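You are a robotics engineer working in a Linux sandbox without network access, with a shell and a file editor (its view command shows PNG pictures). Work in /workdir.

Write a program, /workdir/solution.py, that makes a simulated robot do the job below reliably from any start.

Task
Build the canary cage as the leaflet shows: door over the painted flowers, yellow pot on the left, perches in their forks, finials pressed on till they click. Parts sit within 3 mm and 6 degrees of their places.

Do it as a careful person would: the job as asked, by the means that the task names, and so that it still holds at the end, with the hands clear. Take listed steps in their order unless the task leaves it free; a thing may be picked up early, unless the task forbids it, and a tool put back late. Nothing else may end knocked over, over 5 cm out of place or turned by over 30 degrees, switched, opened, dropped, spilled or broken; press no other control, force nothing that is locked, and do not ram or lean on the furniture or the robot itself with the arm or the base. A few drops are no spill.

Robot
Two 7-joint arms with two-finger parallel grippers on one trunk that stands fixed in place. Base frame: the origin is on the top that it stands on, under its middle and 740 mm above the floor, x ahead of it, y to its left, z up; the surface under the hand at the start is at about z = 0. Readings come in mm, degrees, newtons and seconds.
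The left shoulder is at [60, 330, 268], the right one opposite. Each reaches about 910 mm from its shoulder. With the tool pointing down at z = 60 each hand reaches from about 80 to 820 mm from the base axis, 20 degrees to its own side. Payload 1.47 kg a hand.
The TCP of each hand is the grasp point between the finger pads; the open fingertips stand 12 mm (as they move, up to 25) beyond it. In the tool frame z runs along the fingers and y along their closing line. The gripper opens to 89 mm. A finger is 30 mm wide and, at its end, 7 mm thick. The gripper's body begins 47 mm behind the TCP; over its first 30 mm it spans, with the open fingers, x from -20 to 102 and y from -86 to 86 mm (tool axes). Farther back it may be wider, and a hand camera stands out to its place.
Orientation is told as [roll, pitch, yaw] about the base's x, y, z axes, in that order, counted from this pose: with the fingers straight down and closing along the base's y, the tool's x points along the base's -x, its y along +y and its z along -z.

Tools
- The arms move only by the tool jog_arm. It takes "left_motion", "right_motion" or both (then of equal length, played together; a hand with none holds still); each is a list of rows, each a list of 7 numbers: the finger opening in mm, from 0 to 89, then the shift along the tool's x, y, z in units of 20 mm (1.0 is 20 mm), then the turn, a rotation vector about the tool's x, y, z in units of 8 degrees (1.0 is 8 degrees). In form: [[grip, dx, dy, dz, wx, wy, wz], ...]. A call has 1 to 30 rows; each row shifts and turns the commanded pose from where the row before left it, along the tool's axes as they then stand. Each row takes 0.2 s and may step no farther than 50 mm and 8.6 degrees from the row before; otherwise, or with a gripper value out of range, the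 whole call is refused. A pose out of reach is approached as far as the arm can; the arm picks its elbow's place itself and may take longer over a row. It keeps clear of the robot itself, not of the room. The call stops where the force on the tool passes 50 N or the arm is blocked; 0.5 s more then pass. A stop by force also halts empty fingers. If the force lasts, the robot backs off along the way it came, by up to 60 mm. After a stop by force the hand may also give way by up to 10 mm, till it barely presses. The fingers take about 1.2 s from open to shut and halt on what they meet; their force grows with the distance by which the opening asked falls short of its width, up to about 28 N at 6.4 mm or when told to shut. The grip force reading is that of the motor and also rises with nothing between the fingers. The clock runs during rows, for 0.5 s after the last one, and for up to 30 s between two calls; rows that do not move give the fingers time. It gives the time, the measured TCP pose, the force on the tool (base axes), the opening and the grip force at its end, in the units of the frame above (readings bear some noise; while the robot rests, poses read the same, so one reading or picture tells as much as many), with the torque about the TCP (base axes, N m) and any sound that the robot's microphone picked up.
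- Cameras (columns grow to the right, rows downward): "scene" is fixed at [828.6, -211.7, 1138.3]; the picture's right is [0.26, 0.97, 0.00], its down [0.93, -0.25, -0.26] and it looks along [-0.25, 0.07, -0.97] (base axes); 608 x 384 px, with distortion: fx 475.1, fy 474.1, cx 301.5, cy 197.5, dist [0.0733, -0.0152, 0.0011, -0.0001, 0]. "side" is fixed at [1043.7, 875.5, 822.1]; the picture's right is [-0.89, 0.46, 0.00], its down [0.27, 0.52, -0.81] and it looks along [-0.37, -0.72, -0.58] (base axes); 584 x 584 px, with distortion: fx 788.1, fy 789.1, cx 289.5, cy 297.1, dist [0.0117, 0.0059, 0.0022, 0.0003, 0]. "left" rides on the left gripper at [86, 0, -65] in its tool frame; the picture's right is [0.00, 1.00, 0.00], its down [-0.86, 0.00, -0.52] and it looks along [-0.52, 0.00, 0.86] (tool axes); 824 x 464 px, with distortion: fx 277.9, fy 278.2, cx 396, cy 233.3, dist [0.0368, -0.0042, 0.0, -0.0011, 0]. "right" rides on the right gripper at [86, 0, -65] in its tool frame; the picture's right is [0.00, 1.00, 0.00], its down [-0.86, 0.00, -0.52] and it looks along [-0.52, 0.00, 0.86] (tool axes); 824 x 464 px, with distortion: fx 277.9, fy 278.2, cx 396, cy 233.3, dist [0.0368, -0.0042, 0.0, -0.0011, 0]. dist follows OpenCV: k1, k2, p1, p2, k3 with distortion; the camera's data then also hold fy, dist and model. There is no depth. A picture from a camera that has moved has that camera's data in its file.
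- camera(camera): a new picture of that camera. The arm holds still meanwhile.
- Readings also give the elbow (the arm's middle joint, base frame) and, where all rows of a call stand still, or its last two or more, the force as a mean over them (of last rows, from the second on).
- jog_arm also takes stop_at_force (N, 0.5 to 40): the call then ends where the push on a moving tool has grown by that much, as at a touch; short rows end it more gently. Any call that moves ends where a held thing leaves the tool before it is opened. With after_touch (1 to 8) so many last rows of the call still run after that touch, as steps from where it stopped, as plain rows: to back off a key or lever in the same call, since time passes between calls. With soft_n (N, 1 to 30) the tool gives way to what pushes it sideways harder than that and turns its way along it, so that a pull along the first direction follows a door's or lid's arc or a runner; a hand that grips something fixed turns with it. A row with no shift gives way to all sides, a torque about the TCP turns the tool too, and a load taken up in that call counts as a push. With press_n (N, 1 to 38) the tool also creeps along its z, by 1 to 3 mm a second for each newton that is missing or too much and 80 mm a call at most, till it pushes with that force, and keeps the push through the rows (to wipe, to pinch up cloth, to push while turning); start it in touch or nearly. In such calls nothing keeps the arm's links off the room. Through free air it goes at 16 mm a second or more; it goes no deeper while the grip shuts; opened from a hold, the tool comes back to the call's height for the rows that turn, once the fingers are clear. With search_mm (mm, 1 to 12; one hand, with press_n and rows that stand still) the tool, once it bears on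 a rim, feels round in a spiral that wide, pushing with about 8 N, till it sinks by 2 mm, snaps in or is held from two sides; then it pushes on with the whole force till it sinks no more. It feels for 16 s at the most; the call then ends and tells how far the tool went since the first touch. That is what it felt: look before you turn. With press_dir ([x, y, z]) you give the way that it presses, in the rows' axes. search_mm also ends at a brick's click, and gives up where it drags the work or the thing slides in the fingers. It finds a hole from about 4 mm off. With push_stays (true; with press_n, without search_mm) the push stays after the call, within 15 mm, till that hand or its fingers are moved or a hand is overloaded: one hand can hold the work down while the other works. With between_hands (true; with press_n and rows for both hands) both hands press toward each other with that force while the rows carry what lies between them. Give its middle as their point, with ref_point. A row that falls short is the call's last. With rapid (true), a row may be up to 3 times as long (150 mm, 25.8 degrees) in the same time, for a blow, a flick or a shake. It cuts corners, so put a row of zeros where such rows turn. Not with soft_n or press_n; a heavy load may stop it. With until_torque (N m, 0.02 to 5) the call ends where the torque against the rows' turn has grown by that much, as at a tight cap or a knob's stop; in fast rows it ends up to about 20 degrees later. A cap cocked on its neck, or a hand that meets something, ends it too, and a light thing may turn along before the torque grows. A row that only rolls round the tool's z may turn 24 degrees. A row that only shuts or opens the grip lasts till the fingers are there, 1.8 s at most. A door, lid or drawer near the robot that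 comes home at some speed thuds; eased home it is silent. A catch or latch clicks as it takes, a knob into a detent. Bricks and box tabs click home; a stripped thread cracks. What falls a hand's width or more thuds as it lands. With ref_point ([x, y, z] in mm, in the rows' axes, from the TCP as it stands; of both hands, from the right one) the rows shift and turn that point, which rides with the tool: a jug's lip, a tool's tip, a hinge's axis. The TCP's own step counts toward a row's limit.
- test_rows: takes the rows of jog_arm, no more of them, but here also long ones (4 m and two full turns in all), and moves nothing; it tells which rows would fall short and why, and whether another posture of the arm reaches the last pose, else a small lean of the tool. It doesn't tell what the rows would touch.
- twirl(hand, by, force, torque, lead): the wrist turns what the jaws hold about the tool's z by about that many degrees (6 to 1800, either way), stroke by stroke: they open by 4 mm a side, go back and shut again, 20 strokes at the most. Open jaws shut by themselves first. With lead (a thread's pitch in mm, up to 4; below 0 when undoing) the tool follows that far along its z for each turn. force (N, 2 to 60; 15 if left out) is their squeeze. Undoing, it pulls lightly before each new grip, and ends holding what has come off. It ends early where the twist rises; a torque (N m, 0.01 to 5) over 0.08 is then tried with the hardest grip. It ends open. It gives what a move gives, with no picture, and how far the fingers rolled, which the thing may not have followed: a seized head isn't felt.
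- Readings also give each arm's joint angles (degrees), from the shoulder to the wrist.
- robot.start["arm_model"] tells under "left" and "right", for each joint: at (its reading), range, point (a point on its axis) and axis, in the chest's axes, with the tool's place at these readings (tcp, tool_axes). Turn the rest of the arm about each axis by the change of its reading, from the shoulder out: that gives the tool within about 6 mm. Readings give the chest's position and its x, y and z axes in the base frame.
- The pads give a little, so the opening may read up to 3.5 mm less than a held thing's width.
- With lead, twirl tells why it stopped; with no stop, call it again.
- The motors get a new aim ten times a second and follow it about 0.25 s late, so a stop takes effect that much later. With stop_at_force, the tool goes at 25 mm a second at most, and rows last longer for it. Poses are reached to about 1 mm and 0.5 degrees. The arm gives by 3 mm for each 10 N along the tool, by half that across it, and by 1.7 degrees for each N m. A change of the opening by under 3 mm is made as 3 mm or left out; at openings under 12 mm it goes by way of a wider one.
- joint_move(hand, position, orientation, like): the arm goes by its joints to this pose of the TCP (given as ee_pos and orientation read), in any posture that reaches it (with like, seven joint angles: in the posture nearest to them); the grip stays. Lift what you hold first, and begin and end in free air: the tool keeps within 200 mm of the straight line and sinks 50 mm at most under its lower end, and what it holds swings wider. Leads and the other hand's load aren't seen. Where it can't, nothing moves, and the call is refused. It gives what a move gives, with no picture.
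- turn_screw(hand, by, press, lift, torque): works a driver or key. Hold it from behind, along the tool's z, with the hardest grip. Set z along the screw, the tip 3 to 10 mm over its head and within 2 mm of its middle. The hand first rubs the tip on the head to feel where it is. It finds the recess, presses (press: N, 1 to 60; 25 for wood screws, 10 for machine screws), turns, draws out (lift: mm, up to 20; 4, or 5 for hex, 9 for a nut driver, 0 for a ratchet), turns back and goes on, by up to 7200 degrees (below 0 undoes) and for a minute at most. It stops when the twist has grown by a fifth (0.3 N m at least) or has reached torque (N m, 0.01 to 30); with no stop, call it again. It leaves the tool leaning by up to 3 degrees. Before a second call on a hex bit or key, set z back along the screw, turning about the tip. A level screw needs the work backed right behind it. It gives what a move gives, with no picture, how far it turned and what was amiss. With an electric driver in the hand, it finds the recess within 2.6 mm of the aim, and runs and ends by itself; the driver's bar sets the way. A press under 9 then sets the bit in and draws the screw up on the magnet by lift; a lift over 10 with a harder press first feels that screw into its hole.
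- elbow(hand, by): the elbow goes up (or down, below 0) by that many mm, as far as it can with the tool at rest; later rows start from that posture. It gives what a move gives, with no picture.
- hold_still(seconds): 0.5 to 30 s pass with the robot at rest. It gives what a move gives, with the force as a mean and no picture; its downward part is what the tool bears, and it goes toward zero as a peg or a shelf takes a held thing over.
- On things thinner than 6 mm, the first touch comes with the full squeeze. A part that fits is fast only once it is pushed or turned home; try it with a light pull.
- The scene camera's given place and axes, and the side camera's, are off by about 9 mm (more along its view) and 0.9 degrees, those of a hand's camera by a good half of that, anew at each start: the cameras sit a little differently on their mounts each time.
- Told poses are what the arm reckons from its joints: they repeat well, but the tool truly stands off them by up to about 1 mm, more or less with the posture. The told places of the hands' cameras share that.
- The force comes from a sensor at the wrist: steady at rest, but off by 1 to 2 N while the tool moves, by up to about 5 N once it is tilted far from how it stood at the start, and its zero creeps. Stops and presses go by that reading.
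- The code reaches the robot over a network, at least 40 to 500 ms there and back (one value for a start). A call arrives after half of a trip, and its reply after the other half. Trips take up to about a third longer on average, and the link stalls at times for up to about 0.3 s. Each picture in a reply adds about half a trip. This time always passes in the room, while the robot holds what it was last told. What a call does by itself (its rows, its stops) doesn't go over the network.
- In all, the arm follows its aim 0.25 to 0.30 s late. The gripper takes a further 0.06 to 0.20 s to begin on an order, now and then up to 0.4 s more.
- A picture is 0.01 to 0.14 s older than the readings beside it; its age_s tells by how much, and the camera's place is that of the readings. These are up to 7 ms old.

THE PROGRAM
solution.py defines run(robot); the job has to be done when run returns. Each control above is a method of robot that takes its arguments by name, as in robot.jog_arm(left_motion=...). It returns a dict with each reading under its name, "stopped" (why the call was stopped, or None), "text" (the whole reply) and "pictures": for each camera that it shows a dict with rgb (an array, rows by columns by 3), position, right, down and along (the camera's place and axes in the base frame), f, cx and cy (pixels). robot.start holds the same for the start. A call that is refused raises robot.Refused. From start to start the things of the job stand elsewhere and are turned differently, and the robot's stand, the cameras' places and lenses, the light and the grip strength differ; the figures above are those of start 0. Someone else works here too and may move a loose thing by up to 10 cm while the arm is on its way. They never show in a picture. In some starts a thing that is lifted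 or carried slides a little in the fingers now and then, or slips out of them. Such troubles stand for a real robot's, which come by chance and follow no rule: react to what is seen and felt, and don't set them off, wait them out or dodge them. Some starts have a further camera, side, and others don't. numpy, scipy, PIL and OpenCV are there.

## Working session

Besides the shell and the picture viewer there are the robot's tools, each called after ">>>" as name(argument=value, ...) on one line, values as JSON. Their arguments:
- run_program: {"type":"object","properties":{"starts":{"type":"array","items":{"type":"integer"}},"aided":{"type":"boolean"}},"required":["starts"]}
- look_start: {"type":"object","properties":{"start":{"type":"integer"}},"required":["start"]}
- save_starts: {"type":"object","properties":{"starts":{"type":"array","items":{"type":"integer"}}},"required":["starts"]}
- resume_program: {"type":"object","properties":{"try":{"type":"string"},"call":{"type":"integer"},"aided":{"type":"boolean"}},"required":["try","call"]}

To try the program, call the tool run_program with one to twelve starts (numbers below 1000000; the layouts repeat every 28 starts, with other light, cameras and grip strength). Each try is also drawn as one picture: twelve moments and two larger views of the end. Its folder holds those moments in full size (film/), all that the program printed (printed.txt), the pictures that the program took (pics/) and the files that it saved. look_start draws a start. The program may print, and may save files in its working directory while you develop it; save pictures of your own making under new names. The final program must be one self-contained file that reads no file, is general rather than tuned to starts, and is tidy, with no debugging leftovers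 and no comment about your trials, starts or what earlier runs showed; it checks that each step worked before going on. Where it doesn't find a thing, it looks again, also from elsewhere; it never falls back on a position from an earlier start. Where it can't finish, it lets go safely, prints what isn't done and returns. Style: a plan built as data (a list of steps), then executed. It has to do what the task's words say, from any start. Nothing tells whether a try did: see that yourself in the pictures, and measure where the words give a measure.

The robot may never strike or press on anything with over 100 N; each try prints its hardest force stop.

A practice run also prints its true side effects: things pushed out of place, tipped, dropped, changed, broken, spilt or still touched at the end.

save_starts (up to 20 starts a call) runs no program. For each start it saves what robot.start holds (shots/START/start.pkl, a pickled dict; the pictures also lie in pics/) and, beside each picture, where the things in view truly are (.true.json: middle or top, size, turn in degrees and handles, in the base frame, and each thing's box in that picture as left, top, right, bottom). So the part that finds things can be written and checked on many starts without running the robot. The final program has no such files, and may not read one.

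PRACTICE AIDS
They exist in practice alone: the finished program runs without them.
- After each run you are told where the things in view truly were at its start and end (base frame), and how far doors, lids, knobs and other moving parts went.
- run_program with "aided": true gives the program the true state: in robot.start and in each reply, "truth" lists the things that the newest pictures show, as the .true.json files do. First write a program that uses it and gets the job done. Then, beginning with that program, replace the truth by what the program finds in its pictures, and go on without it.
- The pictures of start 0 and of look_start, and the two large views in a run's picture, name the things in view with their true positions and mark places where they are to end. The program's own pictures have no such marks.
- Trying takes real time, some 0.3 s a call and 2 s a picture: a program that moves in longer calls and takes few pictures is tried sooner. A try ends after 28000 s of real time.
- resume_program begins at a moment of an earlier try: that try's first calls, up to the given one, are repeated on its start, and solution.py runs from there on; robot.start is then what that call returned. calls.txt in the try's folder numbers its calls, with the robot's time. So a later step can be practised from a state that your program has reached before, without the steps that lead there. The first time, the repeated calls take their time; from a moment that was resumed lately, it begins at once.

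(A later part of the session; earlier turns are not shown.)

```bash
cd /workdir; cat src/a_models.py
```

```text
"""Builds the canary cage with two arms.

The parts are found by matching their known shapes and colours to camera pictures.  The job is
a list of steps (see make_plan); each step is planned against what was seen, measured again just
before the fingers close and just before the part goes in, and checked afterwards.
Lengths are in mm, angles in degrees, and a pose is a 4 x 4 matrix in the robot's base frame.
"""
import copy
import itertools
import re
from contextlib import suppress
from dataclasses import dataclass, field
from functools import cache, cached_property, reduce

import cv2
import numpy as np
from scipy.optimize import least_squares
from scipy.spatial.transform import Rotation


class Trouble(Exception):
    """Something did not go as meant; the text says what."""


class NoWay(Trouble):
    """An arm can't get to a pose; it has not moved."""


class Lost(Trouble):
    """A thing is nowhere to be seen."""


class Slipped(Trouble):
    """The part has left the fingers."""


# ------------------------------------------------------------------------------------ geometry

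X, Y, Z = 0, 1, 2
inv = np.linalg.inv


def shift(x=0.0, y=0.0, z=0.0):
    """Translation; arrays of numbers give an array of poses."""
    offset = np.stack(np.broadcast_arrays(x, y, z), -1)
    pose = np.broadcast_to(np.eye(4), offset.shape[:-1] + (4, 4)).copy()
    pose[..., :3, 3] = offset
    return pose


def turn(axis, degrees):
    """Rotation about a coordinate axis; an array of angles gives an array of poses."""
    angle = np.radians(degrees)
    pose = np.broadcast_to(np.eye(4), np.shape(angle) + (4, 4)).copy()
    i, j = (axis + 1) % 3, (axis + 2) % 3
    pose[..., i, i] = pose[..., j, j] = np.cos(angle)
    pose[..., j, i] = np.sin(angle)
    pose[..., i, j] = -np.sin(angle)
    return pose


def flat(x, y, z=0.0, yaw=0.0):
    return shift(x, y, z) @ turn(Z, yaw)


def levelled(pose):
    """The pose on the table that is nearest to this one."""
    return flat(*pose[:2, 3], 0, np.degrees(np.arctan2(pose[Y, X], pose[X, X])))


def nudge(six):
    """The pose of a translation and a rotation vector."""
    pose = shift(*six[:3])
    pose[:3, :3] = Rotation.from_rotvec(six[3:6], degrees=True).as_matrix()
    return pose


def as_six(pose):
    return np.r_[pose[:3, 3], Rotation.from_matrix(pose[:3, :3]).as_rotvec(degrees=True)]


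def apply(pose, points):
    return points @ np.swapaxes(pose[..., :3, :3], -1, -2) + pose[..., None, :3, 3]


def norm(vectors):
    return np.linalg.norm(vectors, axis=-1)


def unit(vectors):
    return vectors / np.maximum(norm(vectors), 1e-9)[..., None]


def angle_between(a, b):
    return np.degrees(np.arccos(np.clip(np.sum(unit(a) * unit(b), -1), -1, 1)))


def grid(*values):
    return np.array(list(itertools.product(*values)), float)


@dataclass
class Solid:
    """A box, or a cylinder along its z."""
    pose: np.ndarray
    half: np.ndarray
    round: bool = False

    def moved(self, pose):
        return Solid(pose @ self.pose, self.half, self.round)

    def skin(self):
        x, y, z = self.half
        ring = circle(x, 0, count=12)[:, :3] if self.round else np.vstack(
            [corners(2 * x, 2 * y, 0), rectangle(2 * x, 2 * y, 0, spacing=12)[:, :3]])
        return apply(self.pose @ shift(z=np.linspace(-z, z, 2 + int(z / 6))), ring).reshape(-1, 3)


def box(length, width, low, high, x=0.0, y=0.0):
    return Solid(shift(x, y, (low + high) / 2), np.array([length, width, high - low]) / 2)


def cylinder(radius, low, high, x=0.0, y=0.0):
    return Solid(shift(x, y, (low + high) / 2), np.array([radius, radius, (high - low) / 2]), True)


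def slices(profile, step):
    """Cylinders that make up a surface turned about z."""
    radii, heights = np.array(profile).T
    cuts = np.linspace(heights[0], heights[-1], 2 + int(np.ptp(heights) / step))
    return [cylinder(np.interp((a + b) / 2, heights, radii), a - 0.4, b + 0.4)
            for a, b in zip(cuts, cuts[1:])]


def distance_to(solids, points):
    """Signed distance from each point to the nearest solid."""
    points = np.asarray(points, np.float32)
    nearest = np.full(points.shape[:-1], 1e4, np.float32)
    for solid in solids:
        pose = solid.pose.astype(np.float32)
        x, y, z = np.moveaxis(np.abs((points - pose[:3, 3]) @ pose[:3, :3]), -1, 0)
        a, b, c = solid.half.astype(np.float32)
        x, y = (np.hypot(x, y) - a, x - 1e4) if solid.round else (x - a, y - b)
        z = z - c
        outside = np.sqrt(np.maximum(x, 0) ** 2 + np.maximum(y, 0) ** 2 + np.maximum(z, 0) ** 2)
        nearest = np.minimum(nearest, outside + np.minimum(np.maximum(np.maximum(x, y), z), 0))
    return nearest


def hidden_by(solids, points, eye, grow=-0.55):
    """Which of the points a solid hides from the eye."""
    hidden = np.zeros(len(points), bool)
    for solid in solids:
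        start = (points - solid.pose[:3, 3]) @ solid.pose[:3, :3]
        way = (eye - points) @ solid.pose[:3, :3] + 1e-9
        half = solid.half + grow
        a, b = (-half - start) / way, (half - start) / way
        enter, leave = np.minimum(a, b).max(1), np.maximum(a, b).min(1)
        if solid.round:
            size = np.sum(way[:, :2] ** 2, 1)
            middle = -np.sum(start[:, :2] * way[:, :2], 1) / size
            spread = middle ** 2 - (np.sum(start[:, :2] ** 2, 1) - half[0] ** 2) / size
            spread = np.sqrt(np.maximum(spread, 0))
            enter, leave = np.maximum(enter, middle - spread), np.minimum(leave, middle + spread)
        hidden |= np.maximum(enter, 0) < np.minimum(leave, 1)
    return hidden


# ------------------------------------------------------------------------------------- gripper

DOWN = np.diag([-1.0, 1.0, -1.0, 1.0])      # the tool at roll, pitch and yaw 0
EYE = shift(86, 0, -65) @ turn(Y, -31.15) @ turn(Z, 90)      # a hand's camera in the tool frame


def fingertip(opening):
    """How far the fingertips stand beyond the TCP."""
    return np.sqrt(55 ** 2 - (opening / 2 - 9) ** 2) - 30.04


def gripper_spheres(opening):
    """Rows of x, y, z and radius that cover the hand; the radii include a safety margin."""
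    tip, y = fingertip(opening), opening / 2
    knuckle = 42 + 0.42 * opening, -46 - 0.2 * opening
    side = [(x, y + 3.5, tip - 3.5, 4.4) for x in (-12.5, -4, 4, 12.5)]
    side += [(x, y + 7, tip - z, 8.5) for x in (-9.5, 0, 9.5) for z in (15, 26, 37)]
    side += [(x, y + 9, tip - 52, 12) for x in (-7, 7)]
    side += [(0, (y + 9 + knuckle[0]) / 2, (tip - 50 + knuckle[1]) / 2, 14), (0, *knuckle, 17)]
    side += [(x, 40, -60, 18) for x in (-9, 25)] + [(8, 24, z, 35) for z in (-77, -110, -145)]
    middle = [(85, 0, -77, 29), (55, 0, -105, 18), (-42, 0, -97, 29), (-42, 0, -124, 29),
              (0, 0, -180, 52), (0, 0, -225, 55), (0, 0, -270, 55)]
    return np.vstack([side, np.array(side) * (1, -1, 1, 1), middle])


def finger_solids(opening):
    """What the hand's own camera sees of the fingers."""
    tip, solids = fingertip(opening), []
    for sign in (-1, 1):
        solids += [box(34, 9, tip - 45, tip + 1, y=sign * (opening / 2 + 3.5)),
                   box(34, 16, tip - 60, tip - 8, y=sign * (opening / 2 + 7)),
                   box(34, 46, tip - 90, tip - 48, y=sign * (opening / 2 + 23))]
    return solids


@dataclass
class Grasp:
    tool: np.ndarray        # the tool's pose in the part's frame
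    width: float            # of the part between the pads
    opening: float          # of the fingers on their way in and out
    cost: float = 0.0
    steady: bool = True     # good enough to fit the part into the cage with


def pinch(at, width, gap, cost=0.0, steady=True):
    """The grasp that has its fingertips at the pose `at`."""
    return Grasp(at @ shift(z=-fingertip(width)), width, width + 2 * gap, cost, steady)


def from_above(x, y, z, yaw, tilt=0.0):
    """Fingers down, the camera toward `yaw`; a tilt above 0 swings the camera upward."""
    return flat(x, y, z, yaw + 180) @ DOWN @ turn(Y, tilt)


# --------------------------------------------------------------------------------- part models

SOCKETS = ((-105, -70), (105, -70), (105, 70), (-105, 70))
MAT_TOP, TRAY_FLOOR, BASE_TOP, POST_TOP, ROOF_TOP = 14.0, 27.5, 34.0, 175.0, 182.0
HALF_TURN = turn(Z, np.array([0, 180]))
ANY_TURN = turn(Z, np.arange(0, 360, 15))


def line(a, b, spacing=8.0):
    """Points along an edge, each followed by the edge's direction."""
    a, b = np.array(a, float), np.array(b, float)
    count = max(3, int(norm(b - a) / spacing))
    along = (np.arange(count)[:, None] + 1) / (count + 1)
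    return np.c_[a + (b - a) * along, np.tile(unit(b - a), (count, 1))]


def loop(corners, spacing=8.0):
    return np.vstack([line(a, b, spacing) for a, b in zip(corners, np.roll(corners, -1, 0))])


def corners(length, width, z, x=0.0, y=0.0):
    return np.array([(x + a * length / 2, y + b * width / 2, z)
                     for a, b in ((-1, -1), (1, -1), (1, 1), (-1, 1))])


def rectangle(length, width, z, x=0.0, y=0.0, spacing=8.0):
    return loop(corners(length, width, z, x, y), spacing)


def uprights(length, width, low, high, x=0.0, y=0.0, spacing=8.0):
    return np.vstack([line(p, p + (0, 0, high - low), spacing)
                      for p in corners(length, width, low, x, y)])


def circle(radius, z, x=0.0, y=0.0, count=24):
    a = np.arange(count) * 2 * np.pi / count
    return np.c_[x + radius * np.cos(a), y + radius * np.sin(a), z + 0 * a,
                 -np.sin(a), np.cos(a), 0 * a]


def marks(colour, weight, *groups):
    """Points that show a colour, or (with a weight below 0) that lie just beside it."""
    return colour, weight, np.vstack([points[:, :3] for points in groups])


@dataclass
class Model:
    """Shape and looks of one kind of thing.  Its origin is the middle of its underside."""
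    colours: tuple
    solids: list
    edges: list                                         # sharp edges, as from line()
    marks: list = field(default_factory=list)           # for finding it from afar
    profile: tuple = ()                                 # (r, z) points of a surface turned about z
    opaque: list = None                                 # where that differs from the solids
    plinth: int = 0                                     # so many of the solids are a mere mat
    rests: list = field(default_factory=lambda: [np.eye(4)])    # ways to lie on a level top
    grounds: tuple = (0.0, MAT_TOP)                     # heights of the tops it may lie on
    symmetry: np.ndarray = field(default_factory=lambda: np.eye(4)[None])
    flips: tuple = ()                                   # poses that look much the same, but are not
    grasps: list = field(default_factory=list)
    round: bool = False
    tint: float = 0.8                                   # how much its colour counts at its edges
    faint: float = 0.0                                  # share of its edges that shade may hide
    lift: float = 30.0                                  # rise that frees it from where it is kept
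    play: tuple = (2, 0.5, 2, 0.7, 2, 0.7)              # how it may shift and turn in the fingers

    @cached_property
    def spheres(self):
        """Rows of x, y, z and radius that stand for the thing while it is carried."""
        rows = []
        for solid in self.solids:
            radius = solid.half.min()
            reach = solid.half - radius
            centres = grid(*[np.linspace(-r, r, 1 + int(np.ceil(r / 11))) for r in reach])
            grown = radius * (1.1 if solid.round else 1.3)
            rows.append(np.c_[apply(solid.pose, centres), np.full(len(centres), grown)])
        return np.vstack(rows)

    @cached_property
    def skin(self):
        """Points all over its surface."""
        return np.vstack([solid.skin() for solid in self.solids])

    @cached_property
    def middle(self):
        return (self.spheres[:, :3].min(0) + self.spheres[:, :3].max(0)) / 2

    @cached_property
    def size(self):
        return 2 * (norm(self.spheres[:, :3] - self.middle) + self.spheres[:, 3]).max()


def base_model():
    return Model(
        ('green',), [box(250, 180, 0, 34)],
        [rectangle(250, 180, 34), rectangle(172, 102, 34), rectangle(250, 180, 0, spacing=20)]
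        + [rectangle(21, 21, 34, x, y, spacing=4) for x, y in SOCKETS],
        [marks('green', 1, rectangle(230, 160, 34, spacing=20), rectangle(190, 120, 34, spacing=20)),
         marks('green', -0.7, rectangle(280, 210, 25, spacing=25)),
         marks('red', -0.7, grid((-60, 0, 60), (-35, 0, 35), [34]))],
        grounds=(0.0,), symmetry=HALF_TURN, lift=0.0,
        grasps=[pinch(from_above(x, y, 27, yaw + side), 39, 8)
                for x, y, yaw in ((0, 70.5, 0), (0, -70.5, 0), (105.5, 0, 90), (-105.5, 0, 90))
                for side in (0, 180)])


def tray_model():
    walls = [box(170, 1.5, 0, 18, y=s * 49.25) for s in (-1, 1)]
    walls += [box(1.5, 100, 0, 18, x=s * 84.25) for s in (-1, 1)]
    floor = np.vstack([grid(np.linspace(-72, 72, 9), (-36, -28, 28, 36), [6]),
                       grid((-55, -20, 0, 20, 55), (-8, 8), [6])])
    beside = rectangle(196, 126, 10, spacing=16)
    return Model(
        ('sand', 'grey'),
        walls + [box(170, 100, 0, 3.5)] + [cylinder(21.5, 3.5, 12.3, x) for x in (-55, 55)],
        [rectangle(170, 100, 18), rectangle(167, 97, 3.5)]
        + [circle(r, 12.3, x) for x in (-55, 55) for r in (19, 21.5)],
        [marks('sand', 1, floor), marks('sand', -0.8, beside),
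         marks('mat', 0.2, beside), marks('mat', -0.5, floor)],
        symmetry=HALF_TURN, lift=40.0, play=(2, 0.7, 2, 3, 2, 0.7),
        grasps=[pinch(from_above(x, -48.7, 5.5, yaw), 3, 6.5, abs(x) / 20)
                for yaw in (0, 180) for x in (0, -20, 20)])


def roof_model():
    return Model(
        ('green', 'red'),
        [box(244, 174, 0, 7), box(180, 130, 7, 20), box(150, 108, 20, 35), box(110, 70, 35, 49),
         cylinder(13, 49, 74), box(28, 5, 74, 101)],
        [rectangle(244, 174, 7), rectangle(180, 130, 7, spacing=10)]
        + [circle(4, 7, x, y, 10) for x, y in SOCKETS],
        [marks('red', 0.5, grid(np.linspace(-75, 75, 6), (-50, -25, 25, 50), [20])),
         marks('green', 0.5, rectangle(220, 156, 7, spacing=22)),
         marks('green', -0.4, rectangle(270, 200, 7, spacing=25))],
        opaque=[box(244, 174, 0, 7), box(150, 106, 7, 20), box(110, 72, 20, 35),
                box(80, 44, 35, 49), cylinder(13, 49, 74)],
        symmetry=HALF_TURN, lift=50.0, play=(2, 0.7, 2, 2, 3, 2),
        grasps=[pinch(from_above(0, 0, 57 + abs(tilt) / 6, yaw, tilt), 26, 9, abs(yaw) / 40)
                for yaw in (0, -25, 25) for tilt in (0, -15, 15)])


def about(height, turns):
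    """Turns about a point on the z axis."""
    return shift(z=height) @ turns @ shift(z=-height)


def post_model():
    """The grooves are in the +x and +y faces."""
    groove = [line((5.4, -3.7, 165), (5.4, 3.7, 165))]
    groove += [line((5.4, y, 165), (10, y, 165)) for y in (-3.7, 3.7)]
    groove += [line((10, y, 28), (10, y, 165), 14) for y in (-3.7, 3.7)]
    rolls = turn(Z, np.arange(0, 360, 90))
    grasps = [pinch(from_above(0, 0, 152, yaw, tilt) @ shift(z=10), 20, 7, (tilt / 30) ** 2)
              for yaw, tilt in grid(range(0, 360, 90), range(-30, 31, 15))]
    grasps += [pinch(from_above(0, 0, z, yaw, tilt) @ shift(z=depth), 20, 6, 1 + abs(z - 70) / 60 - depth / 8, False)
               for yaw, z, (tilt, depth) in itertools.product(
                   range(0, 360, 90), (25, 55, 85, 115, 145), ((90, 7), (-90, 7), (65, 1), (-65, 1), (115, 1), (-115, 1)))]
    return Model(
        ('wood',), [box(20, 20, 0, 165), cylinder(3, 165, 184)],
        [rectangle(20, 20, 165, spacing=2.5), rectangle(20, 20, 2, spacing=2.5),
         uprights(20, 20, 2, 165)] + groove + [edge[:, [1, 0, 2, 4, 3, 5]] for edge in groove],
        [marks('wood', 1, grid([0], [0], np.linspace(8, 158, 16))),
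         marks('wood', -0.7, grid((-19, 19), (-19, 19), np.linspace(8, 158, 6)),
               grid([0], [0], (-10, -18)))],
        profile=((3, 166), (3, 180)), rests=[np.eye(4), shift(z=10) @ turn(Y, 90)],
        flips=(*rolls[1:], *about(82.5, turn(X, 180) @ rolls)),
        tint=0.3, lift=36.0, play=(1.5, 0.4, 1.5, 0.5, 1, 0.7), grasps=grasps)


def panel_grasps(end, forks):
    """Grasps on a panel; the steady ones are on its top rail and let the camera see its foot."""
    grasps = []
    for yaw, x, depth, tilt in grid((0, 180), (0, 28, 48, 68), (19, 32), range(-40, 41, 10)):
        at = turn(Z, yaw) @ from_above(x, 0, 134, 0, tilt) @ shift(z=depth - 6)
        grasp = pinch(at, 6, 7, (tilt / 25) ** 2 + (x / 70) ** 2 + (depth - 19) / 60)
        eye = turn(Z, yaw) @ grasp.tool @ EYE
        foot = apply(inv(eye), np.array([[end, 0, 0]]))[0]
        on_pads = x < end - 26 and depth + abs(tilt) / 2.5 < 45
        if on_pads and eye[X, 3] > end + 8 and -0.75 < foot[Y] / foot[Z] < 0.1:
            grasps.append(grasp)
    # By the faces, at any edge.
    for side, along, yaw, tilt in grid(range(0, 360, 90), (-1, 0, 1), (0, 180), (-30, 0, 30)):
        half, out = (70, end) if side % 180 else (end, 70)
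        at = shift(z=70) @ turn(Y, side) @ from_above(along * (half - 18), 0, out - 6, yaw, tilt)
        grasps.append(pinch(at @ shift(z=8), 6, 4, 1 + abs(along) / 2 + abs(tilt) / 60, False))
    # Through the bars by a stile, or by a fork, for when it lies flat.
    for x, z, face, yaw, depth in grid((6 - end, end - 6), (37, 101), (90, -90), (90, -90), (1.5, 4.5)):
        at = shift(x, 0, z) @ turn(X, face) @ from_above(0, 0, -depth, yaw)
        grasps.append(pinch(at, 12, 1.7, 4 - depth / 2, False))
    for x, yaw in grid((-44, 44), (90, -90)) if forks else ():
        grasps.append(pinch(shift(x, 0, 72) @ turn(X, -90) @ from_above(0, 0, 5.5, yaw), 21, 6, 1, False))
    return grasps


def panel_model(length, forks):
    """The forks stand out of the +y face."""
    end = length / 2
    frame = [box(12, 6, 0, 140, x=s * (end - 6)) for s in (-1, 1)]
    frame += [box(length, 6, z, z + 12) for z in (0, 62, 128)]
    holders = [box(21, 14, 63, 81, x, 10) for x in (-44, 44) if forks]
    edges = []
    for y in (-3, 3):
        edges += [line((12 - end, y, z), (end - 12, y, z)) for z in (0, 128, 140)]
        edges += [line((x, y, 3), (x, y, 137)) for x in (-end, end)]
    edges += [line((x, -3.5, z), (x, 3.5, z), 1.2) for x in (-end, end) for z in (2, 138)]
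    edges += [line((x + side, 4, z), (x + side, 17, z), 2)
              for x, side, z in grid((-44, 44), (-10.5, 10.5), (63, 81)) if forks]
    edges += [line((x, y, z + 2), (x, y, z + 48), 12) for x, y, z in grid((12 - end, end - 12), (-3, 3), (12, 76))]
    edges += [line((12 - end, y, z), (end - 12, y, z), 16) for y, z in grid((-3, 3), (12, 62, 74))]
    rails = np.vstack([grid(np.linspace(6 - end, end - 6, 9), [0], (6, 68, 134)),
                       grid((6 - end, end - 6), [0], (21, 37, 53, 85, 101, 117))])
    around = apply(shift(z=70) @ turn(X, 90), rectangle(length + 16, 156, 0, spacing=30)[:, :3])
    spins = turn(Y, np.array([0, 180] if forks else [0, 90, 180, 270]))
    return Model(
        ('wood',), [box(length, 6, 0, 140)] + holders, edges,
        [marks('wood', 1, rails), marks('wood', -0.5, around)], opaque=frame + holders,
        symmetry=np.eye(4)[None] if forks else HALF_TURN,
        flips=(*about(70, spins[1:]), *about(70, spins @ turn(Z, 180))[:2 * forks]),
        tint=0.3, play=(1.5, 0.4, 1, 0.5, 0.5, 0.5), grasps=panel_grasps(end, forks))


def perch_model():
    """Its z runs along the stick, from the middle."""
    rolls = turn(Z, np.arange(0, 360, 10))
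    return Model(
        ('bark',), [cylinder(6, -65, 65)], [circle(6, z, count=16) for z in (-65, 65)],
        [marks('bark', 1, grid([0], [0], np.linspace(-60, 60, 14))),
         marks('bark', -0.7, grid([0], (-12, 12), np.linspace(-60, 60, 7)),
               grid([0], [0], (-78, -72, 72, 78)))],
        profile=((6, -65), (6, 65)),
        rests=[shift(z=6) @ turn(Y, -90)], round=True, tint=0.5, faint=0.14,
        play=(1.5, 0.4, 1, 0.5, 1, 0.5),
        symmetry=np.vstack([rolls, turn(X, 180) @ rolls]),
        grasps=[pinch(turn(Y, 90) @ from_above(0, 0, 0, 0, tilt) @ shift(z=depth), 12, 4,
                      (tilt / 20) ** 2 + (8 - depth) / 5)
                for tilt in (0, -12, 12, -24, 24) for depth in (7, 4)])


def lathe_grasps(width, length, gap, heights):
    """Grasps on a round part: end to end, or across it with the fingertips at one of the heights."""
    ends = shift(z=length / 2) @ turn(X, 90)
    grasps = [pinch(ends @ from_above(0, 0, -0.28 * width, yaw), length, gap, 2.5, False) for yaw in (0, 180)]
    for tilt, height, aside in grid(range(-60, 61, 15), heights, (-9, -4, 0, 4, 9)):
        cost = (height - heights[0]) / 10 + (aside / 14) ** 2 + abs(tilt) / 80
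        if tilt or not aside:
            at = from_above(0, 0, height, 0, tilt) @ shift(x=aside)
            grasps.append(pinch(at, width, gap, cost, abs(tilt) <= 45))
    for tilt, depth in grid((-120, -105, -90, -75, 75, 90, 105, 120), (0.22 * width, 0.3 * width)):
        at = from_above(0, 0, heights[1], 0, tilt) @ shift(z=depth)
        grasps.append(pinch(at, width, gap, 1.2 - depth / width, False))
    return grasps


def pot_model(colour):
    return Model(
        (colour,), [cylinder(18, 0, 30)], [circle(17, 0), circle(18, 30, count=40), circle(15, 30, count=40)],
        [marks(colour, 1, circle(16, 29, count=12), circle(13, 23, count=8), circle(13, 12, count=8)),
         marks(colour, -0.6, circle(28, 15, count=12), grid([0], [0], (-14, 44)))],
        profile=((17.3, 1), (18, 30)), opaque=slices(((17, 0), (18, 30)), 8),
        rests=[np.eye(4), shift(z=18) @ turn(Y, -90), shift(z=30) @ turn(Y, 180)],
        flips=(about(15, turn(X, 180)),),
        round=True, tint=0.2, symmetry=ANY_TURN, lift=40.0, play=(1.2, 0.5, 1.2, 0.7, 1.2, 0.7),
        grasps=lathe_grasps(36, 30, 7, (12, 16, 20)))


def finial_model():
    profile = (8.7, 0), (8.4, 14), (6, 18.3), (7.3, 21.5), (0.6, 29)
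    return Model(
        ('white',), [cylinder(9, 0, 17), cylinder(6, 17, 28)], [circle(4, 0, count=12)],
        [marks('white', 1, grid((-4, 4), (-4, 4), (3, 8, 13)), grid([0], [0], (19, 23))),
         marks('white', -0.8, circle(15, 8, count=10), circle(12, 24, count=6),
               grid([0], [0], (-8, 36)))],
        profile=profile, opaque=slices(profile, 1.5),
        rests=[np.eye(4), shift(z=9) @ turn(Y, -90)], round=True, symmetry=ANY_TURN, lift=40.0,
        flips=(about(13, turn(X, 180)),), faint=0.14, play=(0.8, 0.4, 0.8, 1, 0.8, 0.7),
        grasps=lathe_grasps(18, 29, 5, (3, 6, 9)))


def fingers_model():
    """The outlines of the wide open fingertips, in the tool frame."""
    edges = [line((13.1, s * 47, 12), (13.1, s * 52, 12), 0.5) for s in (-1, 1)]
    edges += [line((-6, s * 44.95, 11), (11, s * 44.95, 11), 1.5) for s in (-1, 1)]
    return Model(('black',), [], edges)


FINGERS = fingers_model()
POST, PERCH, FINIAL = post_model(), perch_model(), finial_model()
LONG_PANEL, END_PANEL = panel_model(197, True), panel_model(127, False)

# The kit board: a mat with racks that keep the wooden parts.
RACKED = (
    [(f'post {i + 1}', POST, flat(25 - 55 * i, 118, MAT_TOP, 90)) for i in range(4)]
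    + [('back panel', LONG_PANEL, flat(-50, -40, MAT_TOP, -90)),
       ('end panel 1', END_PANEL, flat(-148, -5, MAT_TOP, 90)),
       ('end panel 2', END_PANEL, flat(-100, -5, MAT_TOP, 90)),
       ('door panel', LONG_PANEL, flat(5, -40, MAT_TOP, 90))]
    + [(f'perch {i + 1}', PERCH, flat(55 + 43 * i, -70, 28, 90) @ turn(Y, -90)) for i in range(2)])


def board_model():
    racks = [(201, 36, 34, -57.5, 118), (23, 138, 28, -148, -5), (23, 138, 28, -100, -5),
             (23, 208, 28, -50, -40), (23, 208, 28, 5, -40)]
    cradles = [box(21, 8, MAT_TOP, 28, x, -70 + y) for x in (55, 98) for y in (-45, 45)]
    bare = np.vstack([grid((120, 140, 160), np.linspace(-140, 140, 8), [MAT_TOP]),
                      grid((-160, -120, -80), (-140, -100), [MAT_TOP])])
    return Model(
        ('mat', 'wood'),
        [box(340, 300, 0, MAT_TOP)] + [box(a, b, MAT_TOP, z, x, y) for a, b, z, x, y in racks]
        + cradles,
        [rectangle(340, 300, MAT_TOP)] + [rectangle(*rack, spacing=12) for rack in racks],
        [marks('mat', 0.6, bare), marks('mat', -0.6, rectangle(366, 326, 7, spacing=30)),
         marks('wood', 0.4, *[rectangle(a - 8, b - 8, z, x, y, 40) for a, b, z, x, y in racks])],
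        tint=0.5, plinth=1, grounds=(0.0,))


def mat_model():
    """The mat on which roof, tray and finials are laid out."""
    top = grid(np.linspace(-160, 160, 12), np.linspace(-130, 130, 10), [12])
    return Model(
        ('mat',), [box(340, 280, 0, MAT_TOP)], [rectangle(340, 280, MAT_TOP)],
        [marks('mat', 2.5, top), marks('table', -0.6, top, rectangle(325, 265, 12, spacing=12)),
         marks('mat', -1, rectangle(366, 306, 7, spacing=20))],
        grounds=(0.0,), symmetry=HALF_TURN)


def leaflet_model():
    """A sloping sheet on a flat foot; it may also have tipped over backward."""
    slope = shift(z=3.5) @ turn(X, 60)
    columns, rows = np.array([-153, -51, 51, 153]), np.array([45, 132, 218])
    margins = np.vstack([grid(np.r_[columns - 46, 204], range(12, 290, 30), [0]),
                         grid(columns, (6, 96, 185, 292), [0])])
    foot = box(430, 208, -4, 4, y=104)
    return Model(
        ('paper',), [box(430, 299, -10, 2, y=148.5).moved(slope), foot], [],
        [marks('paper', 0.6, apply(slope, margins)),
         marks('paper', -0.3, apply(slope, grid(columns, rows, [0]))),
         marks('paper', -0.6, apply(slope, rectangle(456, 329, 0, y=148.5, spacing=30)[:, :3])),
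         marks('red', 0.4, apply(slope, grid((128, 140, 166, 178), (30, 45, 60), [0])))],
        opaque=[box(444, 317, -3, 12, y=148.5).moved(slope), foot],
        rests=[np.eye(4), shift(z=203) @ turn(X, -103)], grounds=(0.0,))


class Part:
    """One thing in the room.  It rides on its holder: another part, an arm or nothing."""

    def __init__(self, name, model):
        self.name, self.model = name, model
        self.holder = self.local = None
        self.trace = None       # once it is lost: the place over which it last was

    @property
    def known(self):
        return self.local is not None

    @property
    def pose(self):
        return self.local if self.holder is None else self.holder.pose @ self.local

    @pose.setter
    def pose(self, pose):
        self.local = pose if self.holder is None else inv(self.holder.pose) @ pose

    def put(self, pose, holder=None):
        self.holder = holder
        self.pose = pose

    def lose(self):
        if self.known:
            self.trace = np.r_[self.middle[:2], BASE_TOP]
        self.holder = self.local = None

    @property
    def middle(self):
        return apply(self.pose, self.model.middle[None])[0]

    @property
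    def bottom(self):
        return apply(self.pose, self.model.skin)[:, Z].min()

    def solids(self, opaque=False):
        pose = self.pose
        return [s.moved(pose) for s in (opaque and self.model.opaque or self.model.solids)]
```

```bash
cd /workdir; cat src/b_vision.py
```

```text
# -------------------------------------------------------------------------------------- vision

# Ranges of ln(red / green), ln(blue / green) and ln(brightness / that of the table).
COLOURS = {
    'green': [((-1.2, -0.25), (-0.45, -0.02), (-2.0, 1.0))],
    'red': [((0.4, 1.3), (-0.6, 0.05), (-2.0, 1.0))],
    'mat': [((-0.6, -0.13), (0.07, 0.32), (-1.5, 1.0))],
    'blue': [((-1.4, -0.1), (0.31, 1.3), (-2.0, 1.2)), ((-0.3, -0.08), (0.16, 0.4), (0.35, 1.2))],
    'yellow': [((-0.05, 0.35), (-2.2, -0.6), (-2.0, 1.5)), ((-0.02, 0.12), (-0.7, -0.25), (0.2, 1.5))],
    'wood': [((0.08, 0.42), (-0.85, -0.25), (-2.0, 1.5))],
    'bark': [((0.2, 0.7), (-0.5, -0.05), (-1.6, 0.1)), ((0.08, 0.7), (-0.5, 0.0), (-1.6, -0.22))],
    'sand': [((-0.09, 0.09), (-0.26, -0.05), (0.1, 1.2))],
    'grey': [((-0.12, 0.12), (-0.2, 0.1), (-1.0, 1.2))],
    'white': [((-0.12, 0.12), (-0.14, 0.1), (0.25, 1.5)), ((-0.1, 0.04), (-0.08, 0.04), (-1.3, 0.3))],
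    'black': [((-0.3, 0.3), (-0.3, 0.3), (-4.0, -0.4))],
    'table': [((-0.01, 0.2), (-0.34, -0.06), (-0.8, 0.5))],
    'paper': [((-0.14, 0.1), (-0.09, 0.12), (0.0, 1.5))],
}
SOFTNESS = 0.06, 0.05, 0.15
TABLE_TONES = 0.06, -0.13
# A camera's correction holds its place, turn, focal length (%), centre (pixels) and colour cast.
GEOMETRY, CAST = slice(0, 9), slice(9, 11)
CAMERA_SPREAD = np.array([5, 5, 7, 0.6, 0.6, 0.6, 0.4, 0.8, 0.8])
POSTURE_SPREAD = np.array([0.6, 0.6, 0.6, 0.15, 0.15, 0.15])      # the tool off its told pose
PROFILE_STEP, EDGE_NOISE = 0.5, 0.7     # pixels
BLEED = 0.4                             # pixels by which a whole outline may look wider
DRIFT = 0.8                             # pixels by which a whole picture may disagree with others
KNOWN = 0.2                             # weight of a colour that known things account for
CERTAIN = 0.95                          # score of a fit that ends the search for a better one
TABLE = (50, -780), (950, 780)          # corners of the area in which things are looked for
random = np.random.default_rng(1)


class View:
    """A picture with its camera; for a hand's camera also with the tool's pose and its opening."""

    def __init__(self, picture, correction, tool=None, opening=89.0):
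        self.picture, self.tool, self.opening = picture, tool, opening
        self.cover = [] if tool is None else [solid.moved(tool) for solid in finger_solids(opening)]
        axes = np.array([picture[name] for name in ('right', 'down', 'along')]).T
        self.told = shift(*picture['position'])
        self.told[:3, :3] = Rotation.from_matrix(axes).as_matrix()
        self.correct(correction[GEOMETRY])
        self.light = cv2.GaussianBlur((picture['rgb'] / np.float32(255)) ** 2, (0, 0), 0.7)
        self.corner = np.array(self.light.shape[1::-1]) - 1
        red, green, blue = np.moveaxis(np.log(np.sqrt(self.light) + 0.016), -1, 0)
        red, blue = red - correction[CAST][0], blue - correction[CAST][1]
        dull = (np.abs(red - green - 0.07) < 0.09) & (np.abs(blue - green + 0.18) < 0.11)
        table = np.percentile(green[dull & (green > -1.7)], 45) if dull.mean() > 0.03 else -0.9
        self.tones = red - green, blue - green, green - table
        self.maps, self.fresh = {}, 1.0

    def correct(self, correction):
        self.correction, self.pose = correction, self.told @ nudge(correction)
        self.eye = self.pose[:3, 3]
        self.focal = np.array([self.picture['f'], self.picture['fy']]) * (1 + correction[6] / 100)
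        self.centre = np.array([self.picture['cx'], self.picture['cy']]) - 0.4 + correction[7:]

    def project(self, points):
        local = (points - self.eye) @ self.pose[:3, :3]
        ahead = local[..., Z] > 0.3 * norm(local)
        x, y = np.moveaxis(local[..., :2] / np.maximum(local[..., 2:], 1e-3), -1, 0)
        x, y = np.where(ahead, x, 3.0), np.where(ahead, y, 0.0)
        k1, k2, p1, p2, k3 = self.picture['dist']
        r = np.minimum(x * x + y * y, 4.0)
        bulge = 1 + r * (k1 + r * (k2 + r * k3))
        return self.centre + self.focal * np.stack([
            x * bulge + 2 * p1 * x * y + p2 * (r + 2 * x * x),
            y * bulge + 2 * p2 * x * y + p1 * (r + 2 * y * y)], -1)

    def inside(self, pixels, border=4):
        return np.all((pixels > border) & (pixels < self.corner - border), -1)

    def sees(self, points, solids):
        seen = self.inside(self.project(points))
        seen[seen] = ~hidden_by(self.cover + list(solids), points[seen], self.eye)
        return seen

    def without(self, solids):
        """The same view, in which colours count for little where these solids account for them."""
        other = copy.copy(self)
        other.maps, other.fresh = {}, np.ones(self.light.shape[:2], np.float32)
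        for solid in solids:
            pixels = self.project(solid.skin())
            pixels = pixels[self.inside(pixels, -60)]
            if len(pixels) > 2:
                cv2.fillConvexPoly(other.fresh, cv2.convexHull(np.rint(pixels).astype(np.int32)), KNOWN)
        other.fresh = cv2.erode(other.fresh, np.ones((3, 3)))
        return other

    def pick(self, image, pixels):
        """The values of the pixels nearest to these places."""
        column, row = np.moveaxis(np.clip(np.rint(pixels), 0, self.corner).astype(int), -1, 0)
        return image[row, column]

    def colour(self, *names):
        """How well each pixel shows one of the colours, from 0 to 1."""
        for name in set(names) - set(self.maps):
            within = [[np.minimum(tone - low, high - tone) / soft
                       for tone, (low, high), soft in zip(self.tones, ranges, SOFTNESS)]
                      for ranges in COLOURS[name]]
            self.maps[name] = np.clip(np.min(within, 1).max(0) + 0.5, 0, 1) * self.fresh
        return reduce(np.maximum, [self.maps[name] for name in names])


def anneal(score, starts, spread, count=600):
    """A random search from several starts, in ever smaller steps; gives the best row."""
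    for scale in (1, 0.6, 0.35, 0.2, 0.1, 0.05):
        parents = starts[random.integers(len(starts), size=count)]
        trials = np.vstack([starts, parents + scale * spread * random.normal(size=parents.shape)])
        starts = trials[np.argsort(-score(trials, scale))[:max(3, int(24 * scale))]]
    return starts[0]


def likeness(views, model, poses):
    """How well the colours in the pictures agree with the model at each pose; 1 at best."""
    total = 0.0
    for view in views:
        for colour, weight, points in model.marks:
            pixels = view.project(apply(poses, points))
            inside = view.inside(pixels, 0)
            share = np.sum(view.pick(view.colour(colour), pixels) * inside, -1)
            total = total + weight * share / np.maximum(inside.sum(-1), 0.7 * len(points))
    return total / len(views)


def detect(views, model, solids, near=None, radius=None, count=1, grounds=()):
    """Rough poses in which the pictures may show the model lying, each with its likeness."""
    colour, _, points = model.marks[0]
    step = np.clip(model.size / 12, 3, 16)
    low, high = TABLE if near is None else (near[:2] - radius, near[:2] + radius)
    places = grid(*[np.arange(a, b, step) for a, b in zip(low, high)], [0])
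    found = []
    for rest, ground in itertools.product(model.rests, (*model.grounds, *grounds)):
        pivot = apply(rest, points).mean(0)
        spots = places + (0, 0, ground + pivot[Z])
        for view in views:
            scale = view.focal[0] / norm(spots.mean(0) - view.eye) if len(spots) else 0
            blur = np.ones((1 + 2 * int(model.size * scale / 8),) * 2, np.uint8)
            spots = spots[view.pick(cv2.dilate(view.colour(colour), blur), view.project(spots)) > 0.6]
            spots = spots[view.sees(spots, solids)]
        turning = abs(rest[Z, Z]) < 0.99 or not model.round
        yaws = np.arange(0, 360, 30 if model.size < 60 else 8) if turning else [0]
        lying = shift(*-pivot) @ rest

        def score(rows, _=None):
            return likeness(views, model, flat(*rows.T) @ lying)

        rows = np.c_[np.repeat(spots, len(yaws), 0), np.tile(yaws, len(spots))]
        scores = np.concatenate([score(part) for part in np.array_split(rows, 1 + len(rows) // 5000)])
        for _ in range(count):
            if len(rows):
                best = anneal(score, rows[[scores.argmax()]], np.array([step, step, 0, 6 * turning]), 120)
                found.append((score(best[None])[0], flat(*best) @ lying))
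                apart = norm(rows[:, :2] - best[:2]) > model.size / 2
                rows, scores = rows[apart], scores[apart]
    return sorted(found, key=lambda item: -item[0])


def detect_anyhow(views, model, solids, near, radius):
    """Rough poses in which pictures from several sides may show the model, however it has fallen."""
    colour, _, points = model.marks[0]
    step, reach = np.clip(max(model.size, radius) / 20, 3, 9), radius + model.size / 2
    low = np.r_[near[:2] - reach, step / 2]
    axes = [np.arange(a, b, step) for a, b in zip(low, near + reach)]
    spots = np.stack(np.meshgrid(*axes, indexing='ij'), -1)
    gaps = np.minimum(distance_to(solids, spots), spots[..., Z])
    shown = np.array([view.pick(view.colour(colour), view.project(spots)) for view in views])
    spots = spots[(shown.min(0) > KNOWN / 2) & (shown.max(0) > 0.6) & (gaps > 0)]
    if not len(spots):
        return []
    centres, radii = np.split(model.spheres[::1 + len(model.spheres) // 50], [3], 1)

    def score(poses):
        cells = np.rint((apply(poses, centres) - low) / step).astype(int)
        gap = gaps[tuple(np.moveaxis(np.clip(cells, 0, np.array(gaps.shape) - 1), -1, 0))] - radii.T
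        afloat, sunk = gap.min(1) - step, np.mean(gap < -step, 1) + np.mean(cells[..., Z] < -1, 1)
        return likeness(views, model, poses) - np.maximum(afloat, 0) / 80 - sunk

    def jolted(poses, scale):
        moves = shift(*(model.middle + scale * random.normal(size=(len(poses), 3))).T)
        turns = random.normal(size=(len(poses), 3)) * 2 * scale / model.size
        moves[:, :3, :3] = Rotation.from_rotvec(turns).as_matrix()
        return poses @ moves @ shift(*-model.middle)

    count = 30000
    yaw, slope, roll = random.uniform(-180, 180, (3, count))
    poses = (shift(*random.choice(spots, count).T) @ turn(Z, yaw) @ turn(X, slope)
             @ turn(Y, np.where(np.arange(count) % 2, roll, 0)) @ shift(*-random.choice(points, count).T))
    scores = np.concatenate([score(part) for part in np.array_split(poses, 6)])
    for scale, kept in zip(np.geomspace(model.size / 10, 1, 14), np.geomspace(600, 60, 14).astype(int)):
        poses = np.tile(poses[np.argsort(-scores)[:kept]], (4000 // kept, 1, 1))
        poses[kept:] = jolted(poses[kept:], scale)
        scores = score(poses).reshape(-1, kept)
        poses, scores = poses[scores.argmax(0) * kept + np.arange(kept)], scores.max(0)
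    found = []
    for pose in poses[np.argsort(-scores)]:
        cloud = apply(pose, points)
        if all(norm(cloud[:, None] - apply(other, points)).min(1).max() > model.size / 12 for other in found):
            found.append(pose)
    return found[:10]


def outline(profile, eye):
    """Points that may lie on the outline of a turned surface, with their directions."""
    rows = [circle(r, z, count=int(4 + 2 * r)) for r, z in profile]
    for (r0, z0), (r1, z1) in zip(profile, profile[1:]):
        side = (r0 + (r1 - r0) * (eye[Z] - z0) / (z1 - z0)) / norm(eye[:2])
        for sign in (-1, 1) if abs(side) < 1 else ():
            a = np.arctan2(eye[Y], eye[X]) + sign * np.arccos(side)
            rows.append(line((r0 * np.cos(a), r0 * np.sin(a), z0),
                             (r1 * np.cos(a), r1 * np.sin(a), z1), max(1.5, (z1 - z0) / 20)))
    return rows


class Edges:
    """Where a picture should show the edges of a model at a pose, and the edges it has there."""

    def __init__(self, view, model, pose, solids):
        eye, own = apply(inv(pose), view.eye[None])[0], model.opaque or model.solids
        rows = np.vstack(model.edges + outline(model.profile, eye))
        sharp = np.arange(len(rows)) < sum(map(len, model.edges))
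        points, rays = rows[:, :3], unit(rows[:, :3] - eye)
        aside = np.cross(rays, rows[:, 3:])
        keep = (norm(aside) > 0.1) & ~hidden_by(own, points, eye)
        keep[keep] = view.sees(apply(pose, points[keep]), solids)
        points, rays, aside = points[keep], rays[keep], unit(aside[keep])
        filled = [hidden_by(own, eye + 9 * (points + 1.2 * sign * aside - eye), eye, 0) for sign in (1, -1)]
        inward = filled[0] * 1 - filled[1]
        keep = np.flatnonzero(sharp[keep] | (inward != 0))
        cells = np.floor(view.project(apply(pose, points[keep])) / 1.5)
        keep = keep[np.unique(cells @ (1, 4096), return_index=True)[1]]
        self.view, self.model, self.pose, self.points = view, model, pose, points[keep]
        shaded = view.tool is not None and norm((view.tool - pose)[:3, 3]) < 40
        self.tint = min(model.tint, 0.2) if shaded else model.tint
        self.outer = inward[keep] != 0      # on the outline; `across` then points into the model
        self.pixels = view.project(apply(pose, self.points))
        along = unit(view.project(apply(pose, self.points + np.cross(aside, rays)[keep])) - self.pixels)
        self.along, self.across = along, along[:, ::-1] * (-1, 1) * np.where(inward[keep] < 0, -1, 1)[:, None]

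    def offsets(self, pose):
        """How far across itself each edge is moved in the picture by another pose."""
        return np.sum((self.view.project(apply(pose, self.points)) - self.pixels) * self.across, -1)

    def scan(self, reach):
        """Looks across each edge for steps in the light that have the model's colour on a side."""
        self.steps = PROFILE_STEP * np.arange(-int(reach / PROFILE_STEP), int(reach / PROFILE_STEP) + 1)
        self.strength = self.place = np.zeros((0, len(self.steps)))
        if not len(self.points):
            return self
        wide = np.r_[self.steps[0] + PROFILE_STEP * np.arange(-4, 0), self.steps,
                     self.steps[-1] + PROFILE_STEP * np.arange(1, 5)]
        places = self.pixels[:, None] + self.across[:, None] * wide[:, None]
        light = sum(cv2.remap(self.view.light, (places + k * self.along[:, None]).astype(np.float32),
                              None, cv2.INTER_LINEAR, borderMode=cv2.BORDER_REPLICATE)
                    for k in (-1, 0, 1))
        slope = norm(light[:, 2:] - light[:, :-2])
        before, at, after = slope[:, 2:-4], slope[:, 3:-3], slope[:, 4:-2]
        contrast = norm(light[:, 8:] - light[:, :-8]) / (norm(light[:, 8:] + light[:, :-8]) + 0.03)
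        colour = self.view.pick(self.view.colour(*self.model.colours), places)
        within, beside = colour[:, 8:], colour[:, :-8]
        if self.model is FINIAL:        # in shade it is known only by being brighter than the ground
            brighter = light[:, 8:, 0] > light[:, :-8, 0]
            within, beside = np.maximum(within, 0.6) * brighter, beside * 0.7
        fitting = np.where(self.outer[:, None], within * (1 - 0.6 * beside), np.maximum(within, beside))
        peak = (at > before) & (at >= after)
        self.strength = peak * np.clip(contrast / 0.1 - 0.3, 0, 1) * (1 - self.tint * (1 - fitting))
        self.place = self.steps + PROFILE_STEP / 2 * (before - after) / np.minimum(
            before - 2 * at + after, -1e-9)
        return self

    def nearness(self, blur):
        """For each place across each edge, how near and how clear a step is, from 0 to 1."""
        gaps = (self.steps[:, None] - self.steps) / blur
        return np.minimum(self.strength @ np.exp(-gaps ** 2 / 2), 1)

    def match(self, blur):
        """The offset of the step that each edge is taken to be, and a weight for it."""
        weights = self.strength * np.exp(-np.minimum(self.place / blur, 20) ** 2 / 2)
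        rows, best = np.arange(len(weights)), weights.argmax(1)
        return np.clip(self.place[rows, best], -20, 20), weights[rows, best]


@dataclass
class Fit:
    pose: np.ndarray
    support: float      # share of the expected edges that the pictures show
    count: int          # of the expected edge points


def fit(views, model, pose, solids, spread, frame=None, riders=()):
    """Moves a model to where its edges agree with the pictures.

    `spread` tells how far the pose may be off, in shifts and turns about the axes of `frame`.
    `riders` are further models that move with it, each with its pose on it.
    """
    if not views:
        return Fit(pose, 0.0, 0)
    if frame is None:
        frame = shift(*apply(pose, model.middle[None])[0])
    spread, six = np.array(spread, float), np.zeros(6)
    pieces, views = [(model, np.eye(4)), *riders], [copy.copy(view) for view in views]

    def posed(values):
        return frame @ nudge(values * spread) @ inv(frame) @ pose

    def sighted():
        now, edges = posed(six), []
        for piece, local in pieces:
            screens = solids + [solid.moved(now @ place) for other, place in pieces
                                if place is not local for solid in other.opaque or other.solids]
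            edges += [Edges(view, piece, now @ local, screens) for view in views]
        moves = [posed(six + 0.01 * step) @ inv(now) for step in np.eye(6)]
        slopes = [np.concatenate([e.offsets(move @ e.pose) for e in edges]) for move in moves]
        return edges, np.array(slopes).T * 100

    for width in (1.0, 0.3):
        edges, slopes = sighted()
        if len(slopes) < 6:
            return Fit(pose, 0.0, 0)
        sway = width * np.percentile(norm(slopes), 70)
        reach = np.clip(4 * sway, 4, 70)
        edges, rows, tables = [e.scan(reach) for e in edges], np.arange(len(slopes)), {}

        def score(trials, scale):
            blur = max(0.7, 0.3 * scale * sway)
            if blur not in tables:
                tables[blur] = np.vstack([e.nearness(blur) for e in edges])
            index = np.rint((trials @ slopes.T - edges[0].steps[0]) / PROFILE_STEP).astype(int)
            values = tables[blur][rows, np.clip(index, 0, len(edges[0].steps) - 1)]
            return values.mean(1) - 0.006 * np.sum((six + trials) ** 2, 1)

        six = six + anneal(score, np.zeros((1, 6)), width * np.ones(6), 2500)
    drift, drifted = DRIFT * (len(views) > 1), np.zeros(2 * len(views))
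    for blur in (1.5, 1.2, 0.8, 0.6):
        edges, slopes = sighted()
        offsets, weights = np.hstack([e.scan(4).match(blur) for e in edges])
        drifts = np.vstack([np.kron([e.view is view for view in views], e.across) for e in edges])
        slopes = np.c_[slopes, drift * drifts, BLEED * np.concatenate([e.outer for e in edges])]
        normal = slopes.T * weights / EDGE_NOISE ** 2
        step = np.linalg.solve(normal @ slopes + np.eye(len(normal)), normal @ offsets - np.r_[six, drifted, 0])
        six, drifted = six + step[:6], drifted + step[6:-1]
        for view, pixels in zip(views, drift * step[6:-1].reshape(-1, 2)):
            view.centre = view.centre + pixels
    return Fit(posed(six), weights.mean() if len(weights) else 0.0, len(weights))


def recognise(views, model, solids, near, radius, grounds=(), guesses=()):
    """The fits of a thing near a place, each with a score; the best comes first.

    `grounds` are heights of further tops that it may lie on, `guesses` poses that it may have.
    """
    def scored(pose, spread, handicap=0.0):
        found = fit(views, model, pose, solids, spread)
        evidence = found.support * found.count / (found.count + 12)
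        skin = apply(found.pose, model.skin)
        gaps = np.minimum(distance_to(solids, skin), skin[:, Z])
        afloat, sunk = gaps.min() - 2, np.mean(gaps < -3)
        handicap += np.clip(afloat / 40, 0, 0.2) + min(sunk, 0.3)
        return evidence + likeness(views, model, found.pose) / 2 - handicap, found

    def best(count):
        return sorted(results, key=lambda item: -item[0])[:count]

    count, sway = 1 if radius < model.size else 3, min(700 / model.size, 10)
    level, free = (4, 4, 0.5, 0.5, 0.5, 2.5 * sway), (4, 4, 4, sway, sway, sway)
    results = [scored(guess, (3, 3, 1, 1.5, 1.5, 2)) for guess in guesses]
    results += [scored(rough, level) for _, rough in detect(views, model, solids, near, radius, count, grounds)[:8 * count]]
    results += [scored(found.pose @ flip, level) for _, found in best(2 * count) for flip in model.flips]
    if len(views) > 1 and not any(score > CERTAIN for score, _ in results):
        roughs = [found.pose for _, found in best(3)] + detect_anyhow(views, model, solids, near, radius)
        results += [scored(rough, free, 0.07) for rough in roughs]
        results += [scored(found.pose @ flip, free, 0.07) for _, found in best(3) for flip in model.flips]
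    return best(6)


def calibrate(views, base):
    """Finds the correction of a hand's camera from its pictures of the base and the fingertips.

    Gives the correction, the pose at which this arm sees the base, and the misfit in pixels.
    """
    model, tool, sets = base.model, views[0].tool, []
    for view in views:
        pose = base.pose
        for _, rough in detect([view], model, [], base.middle, 45)[:1]:
            pose = nearest_twin(model, rough, pose)
        sets.append(Edges(view, model, fit([view], model, pose, [], (5, 5, 5, 1, 1, 2)).pose, []).scan(4))
    spread = np.r_[CAMERA_SPREAD, 30, 30, 5, np.tile(POSTURE_SPREAD, len(views))]

    def arrange(values):
        camera, (x, y, yaw), errors = np.split(values * spread, [9, 12])
        for view in views:
            view.correct(camera)
        return base.pose @ flat(x, y, 0, yaw), errors.reshape(-1, 6)

    def gaps(values):
        pose, errors = arrange(values)
        poses = [pose @ nudge(error) for error in errors] + [tool]
        return np.concatenate([(edges.offsets(pose) - offsets)[weights > 0.3]
                               for edges, pose, (offsets, weights) in zip(sets, poses, matches)])

    def residuals(values, scale):
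        gap = gaps(values)
        return np.r_[np.sign(gap) * scale * np.sqrt(np.log1p((gap / scale) ** 2)), values / 2]

    values = np.zeros(len(spread))
    for last in (False, True):
        matches = [edges.match(1.2) for edges in sets]
        for scale in (20, 2, 0.5):
            values = least_squares(residuals, values, args=(scale,)).x
        pose = arrange(values)[0]
        if not last:
            views[0].cover = []
            seen = fit(views[:1], FINGERS, tool, [], (2, 2, 2, 0, 0, 0), tool).pose
            sets.append(Edges(views[0], FINGERS, seen, []).scan(4))
    return views[0].correction, pose, np.median(np.abs(gaps(values)))


def colour_cast(views, near, solids):
    """How far the colour of the bare table near a place is off its true one."""
    points = near * (1, 1, 0) + grid(range(-300, 100, 15), range(-250, 250, 15), [0])
    points = points[distance_to(solids, points) > 25]
    tones = [view.pick(np.dstack(view.tones[:2]), view.project(points[view.sees(points, solids)]))
             for view in views]
    return np.clip(np.median(np.vstack([*tones, TABLE_TONES]), 0) - TABLE_TONES, -0.1, 0.1)


def flower_contrast(view, pose, solids):
    """How much redder than the paint beside them the flowers' places look; None if hidden."""
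    flowers = grid(np.add.outer((-28, 0, 28), (-5, 0, 5)).ravel(), [-90.6], (13, 18, 23))
    bare = grid((-90, -75, -60, 60, 75, 90), [-90.6], (13, 18, 23))
    reds = []
    for points in (apply(pose, flowers), apply(pose, bare)):
        seen = view.sees(points, solids)
        if seen.mean() < 0.45:
            return None
        reds.append(np.median(view.pick(view.light, view.project(points[seen]))[:, 0]))
    return np.log((reds[0] + 0.002) / (reds[1] + 0.002))


def nearest_twin(model, pose, like):
    """Of the poses in which the model looks as it does at `pose`, the one most like `like`."""
    twins = pose @ model.symmetry
    twin = twins[np.sum(twins[:, :3, :3] * like[:3, :3], (1, 2)).argmax()]
    return twin @ turn(Z, as_six(inv(twin) @ like)[5]) if model.round else twin
```

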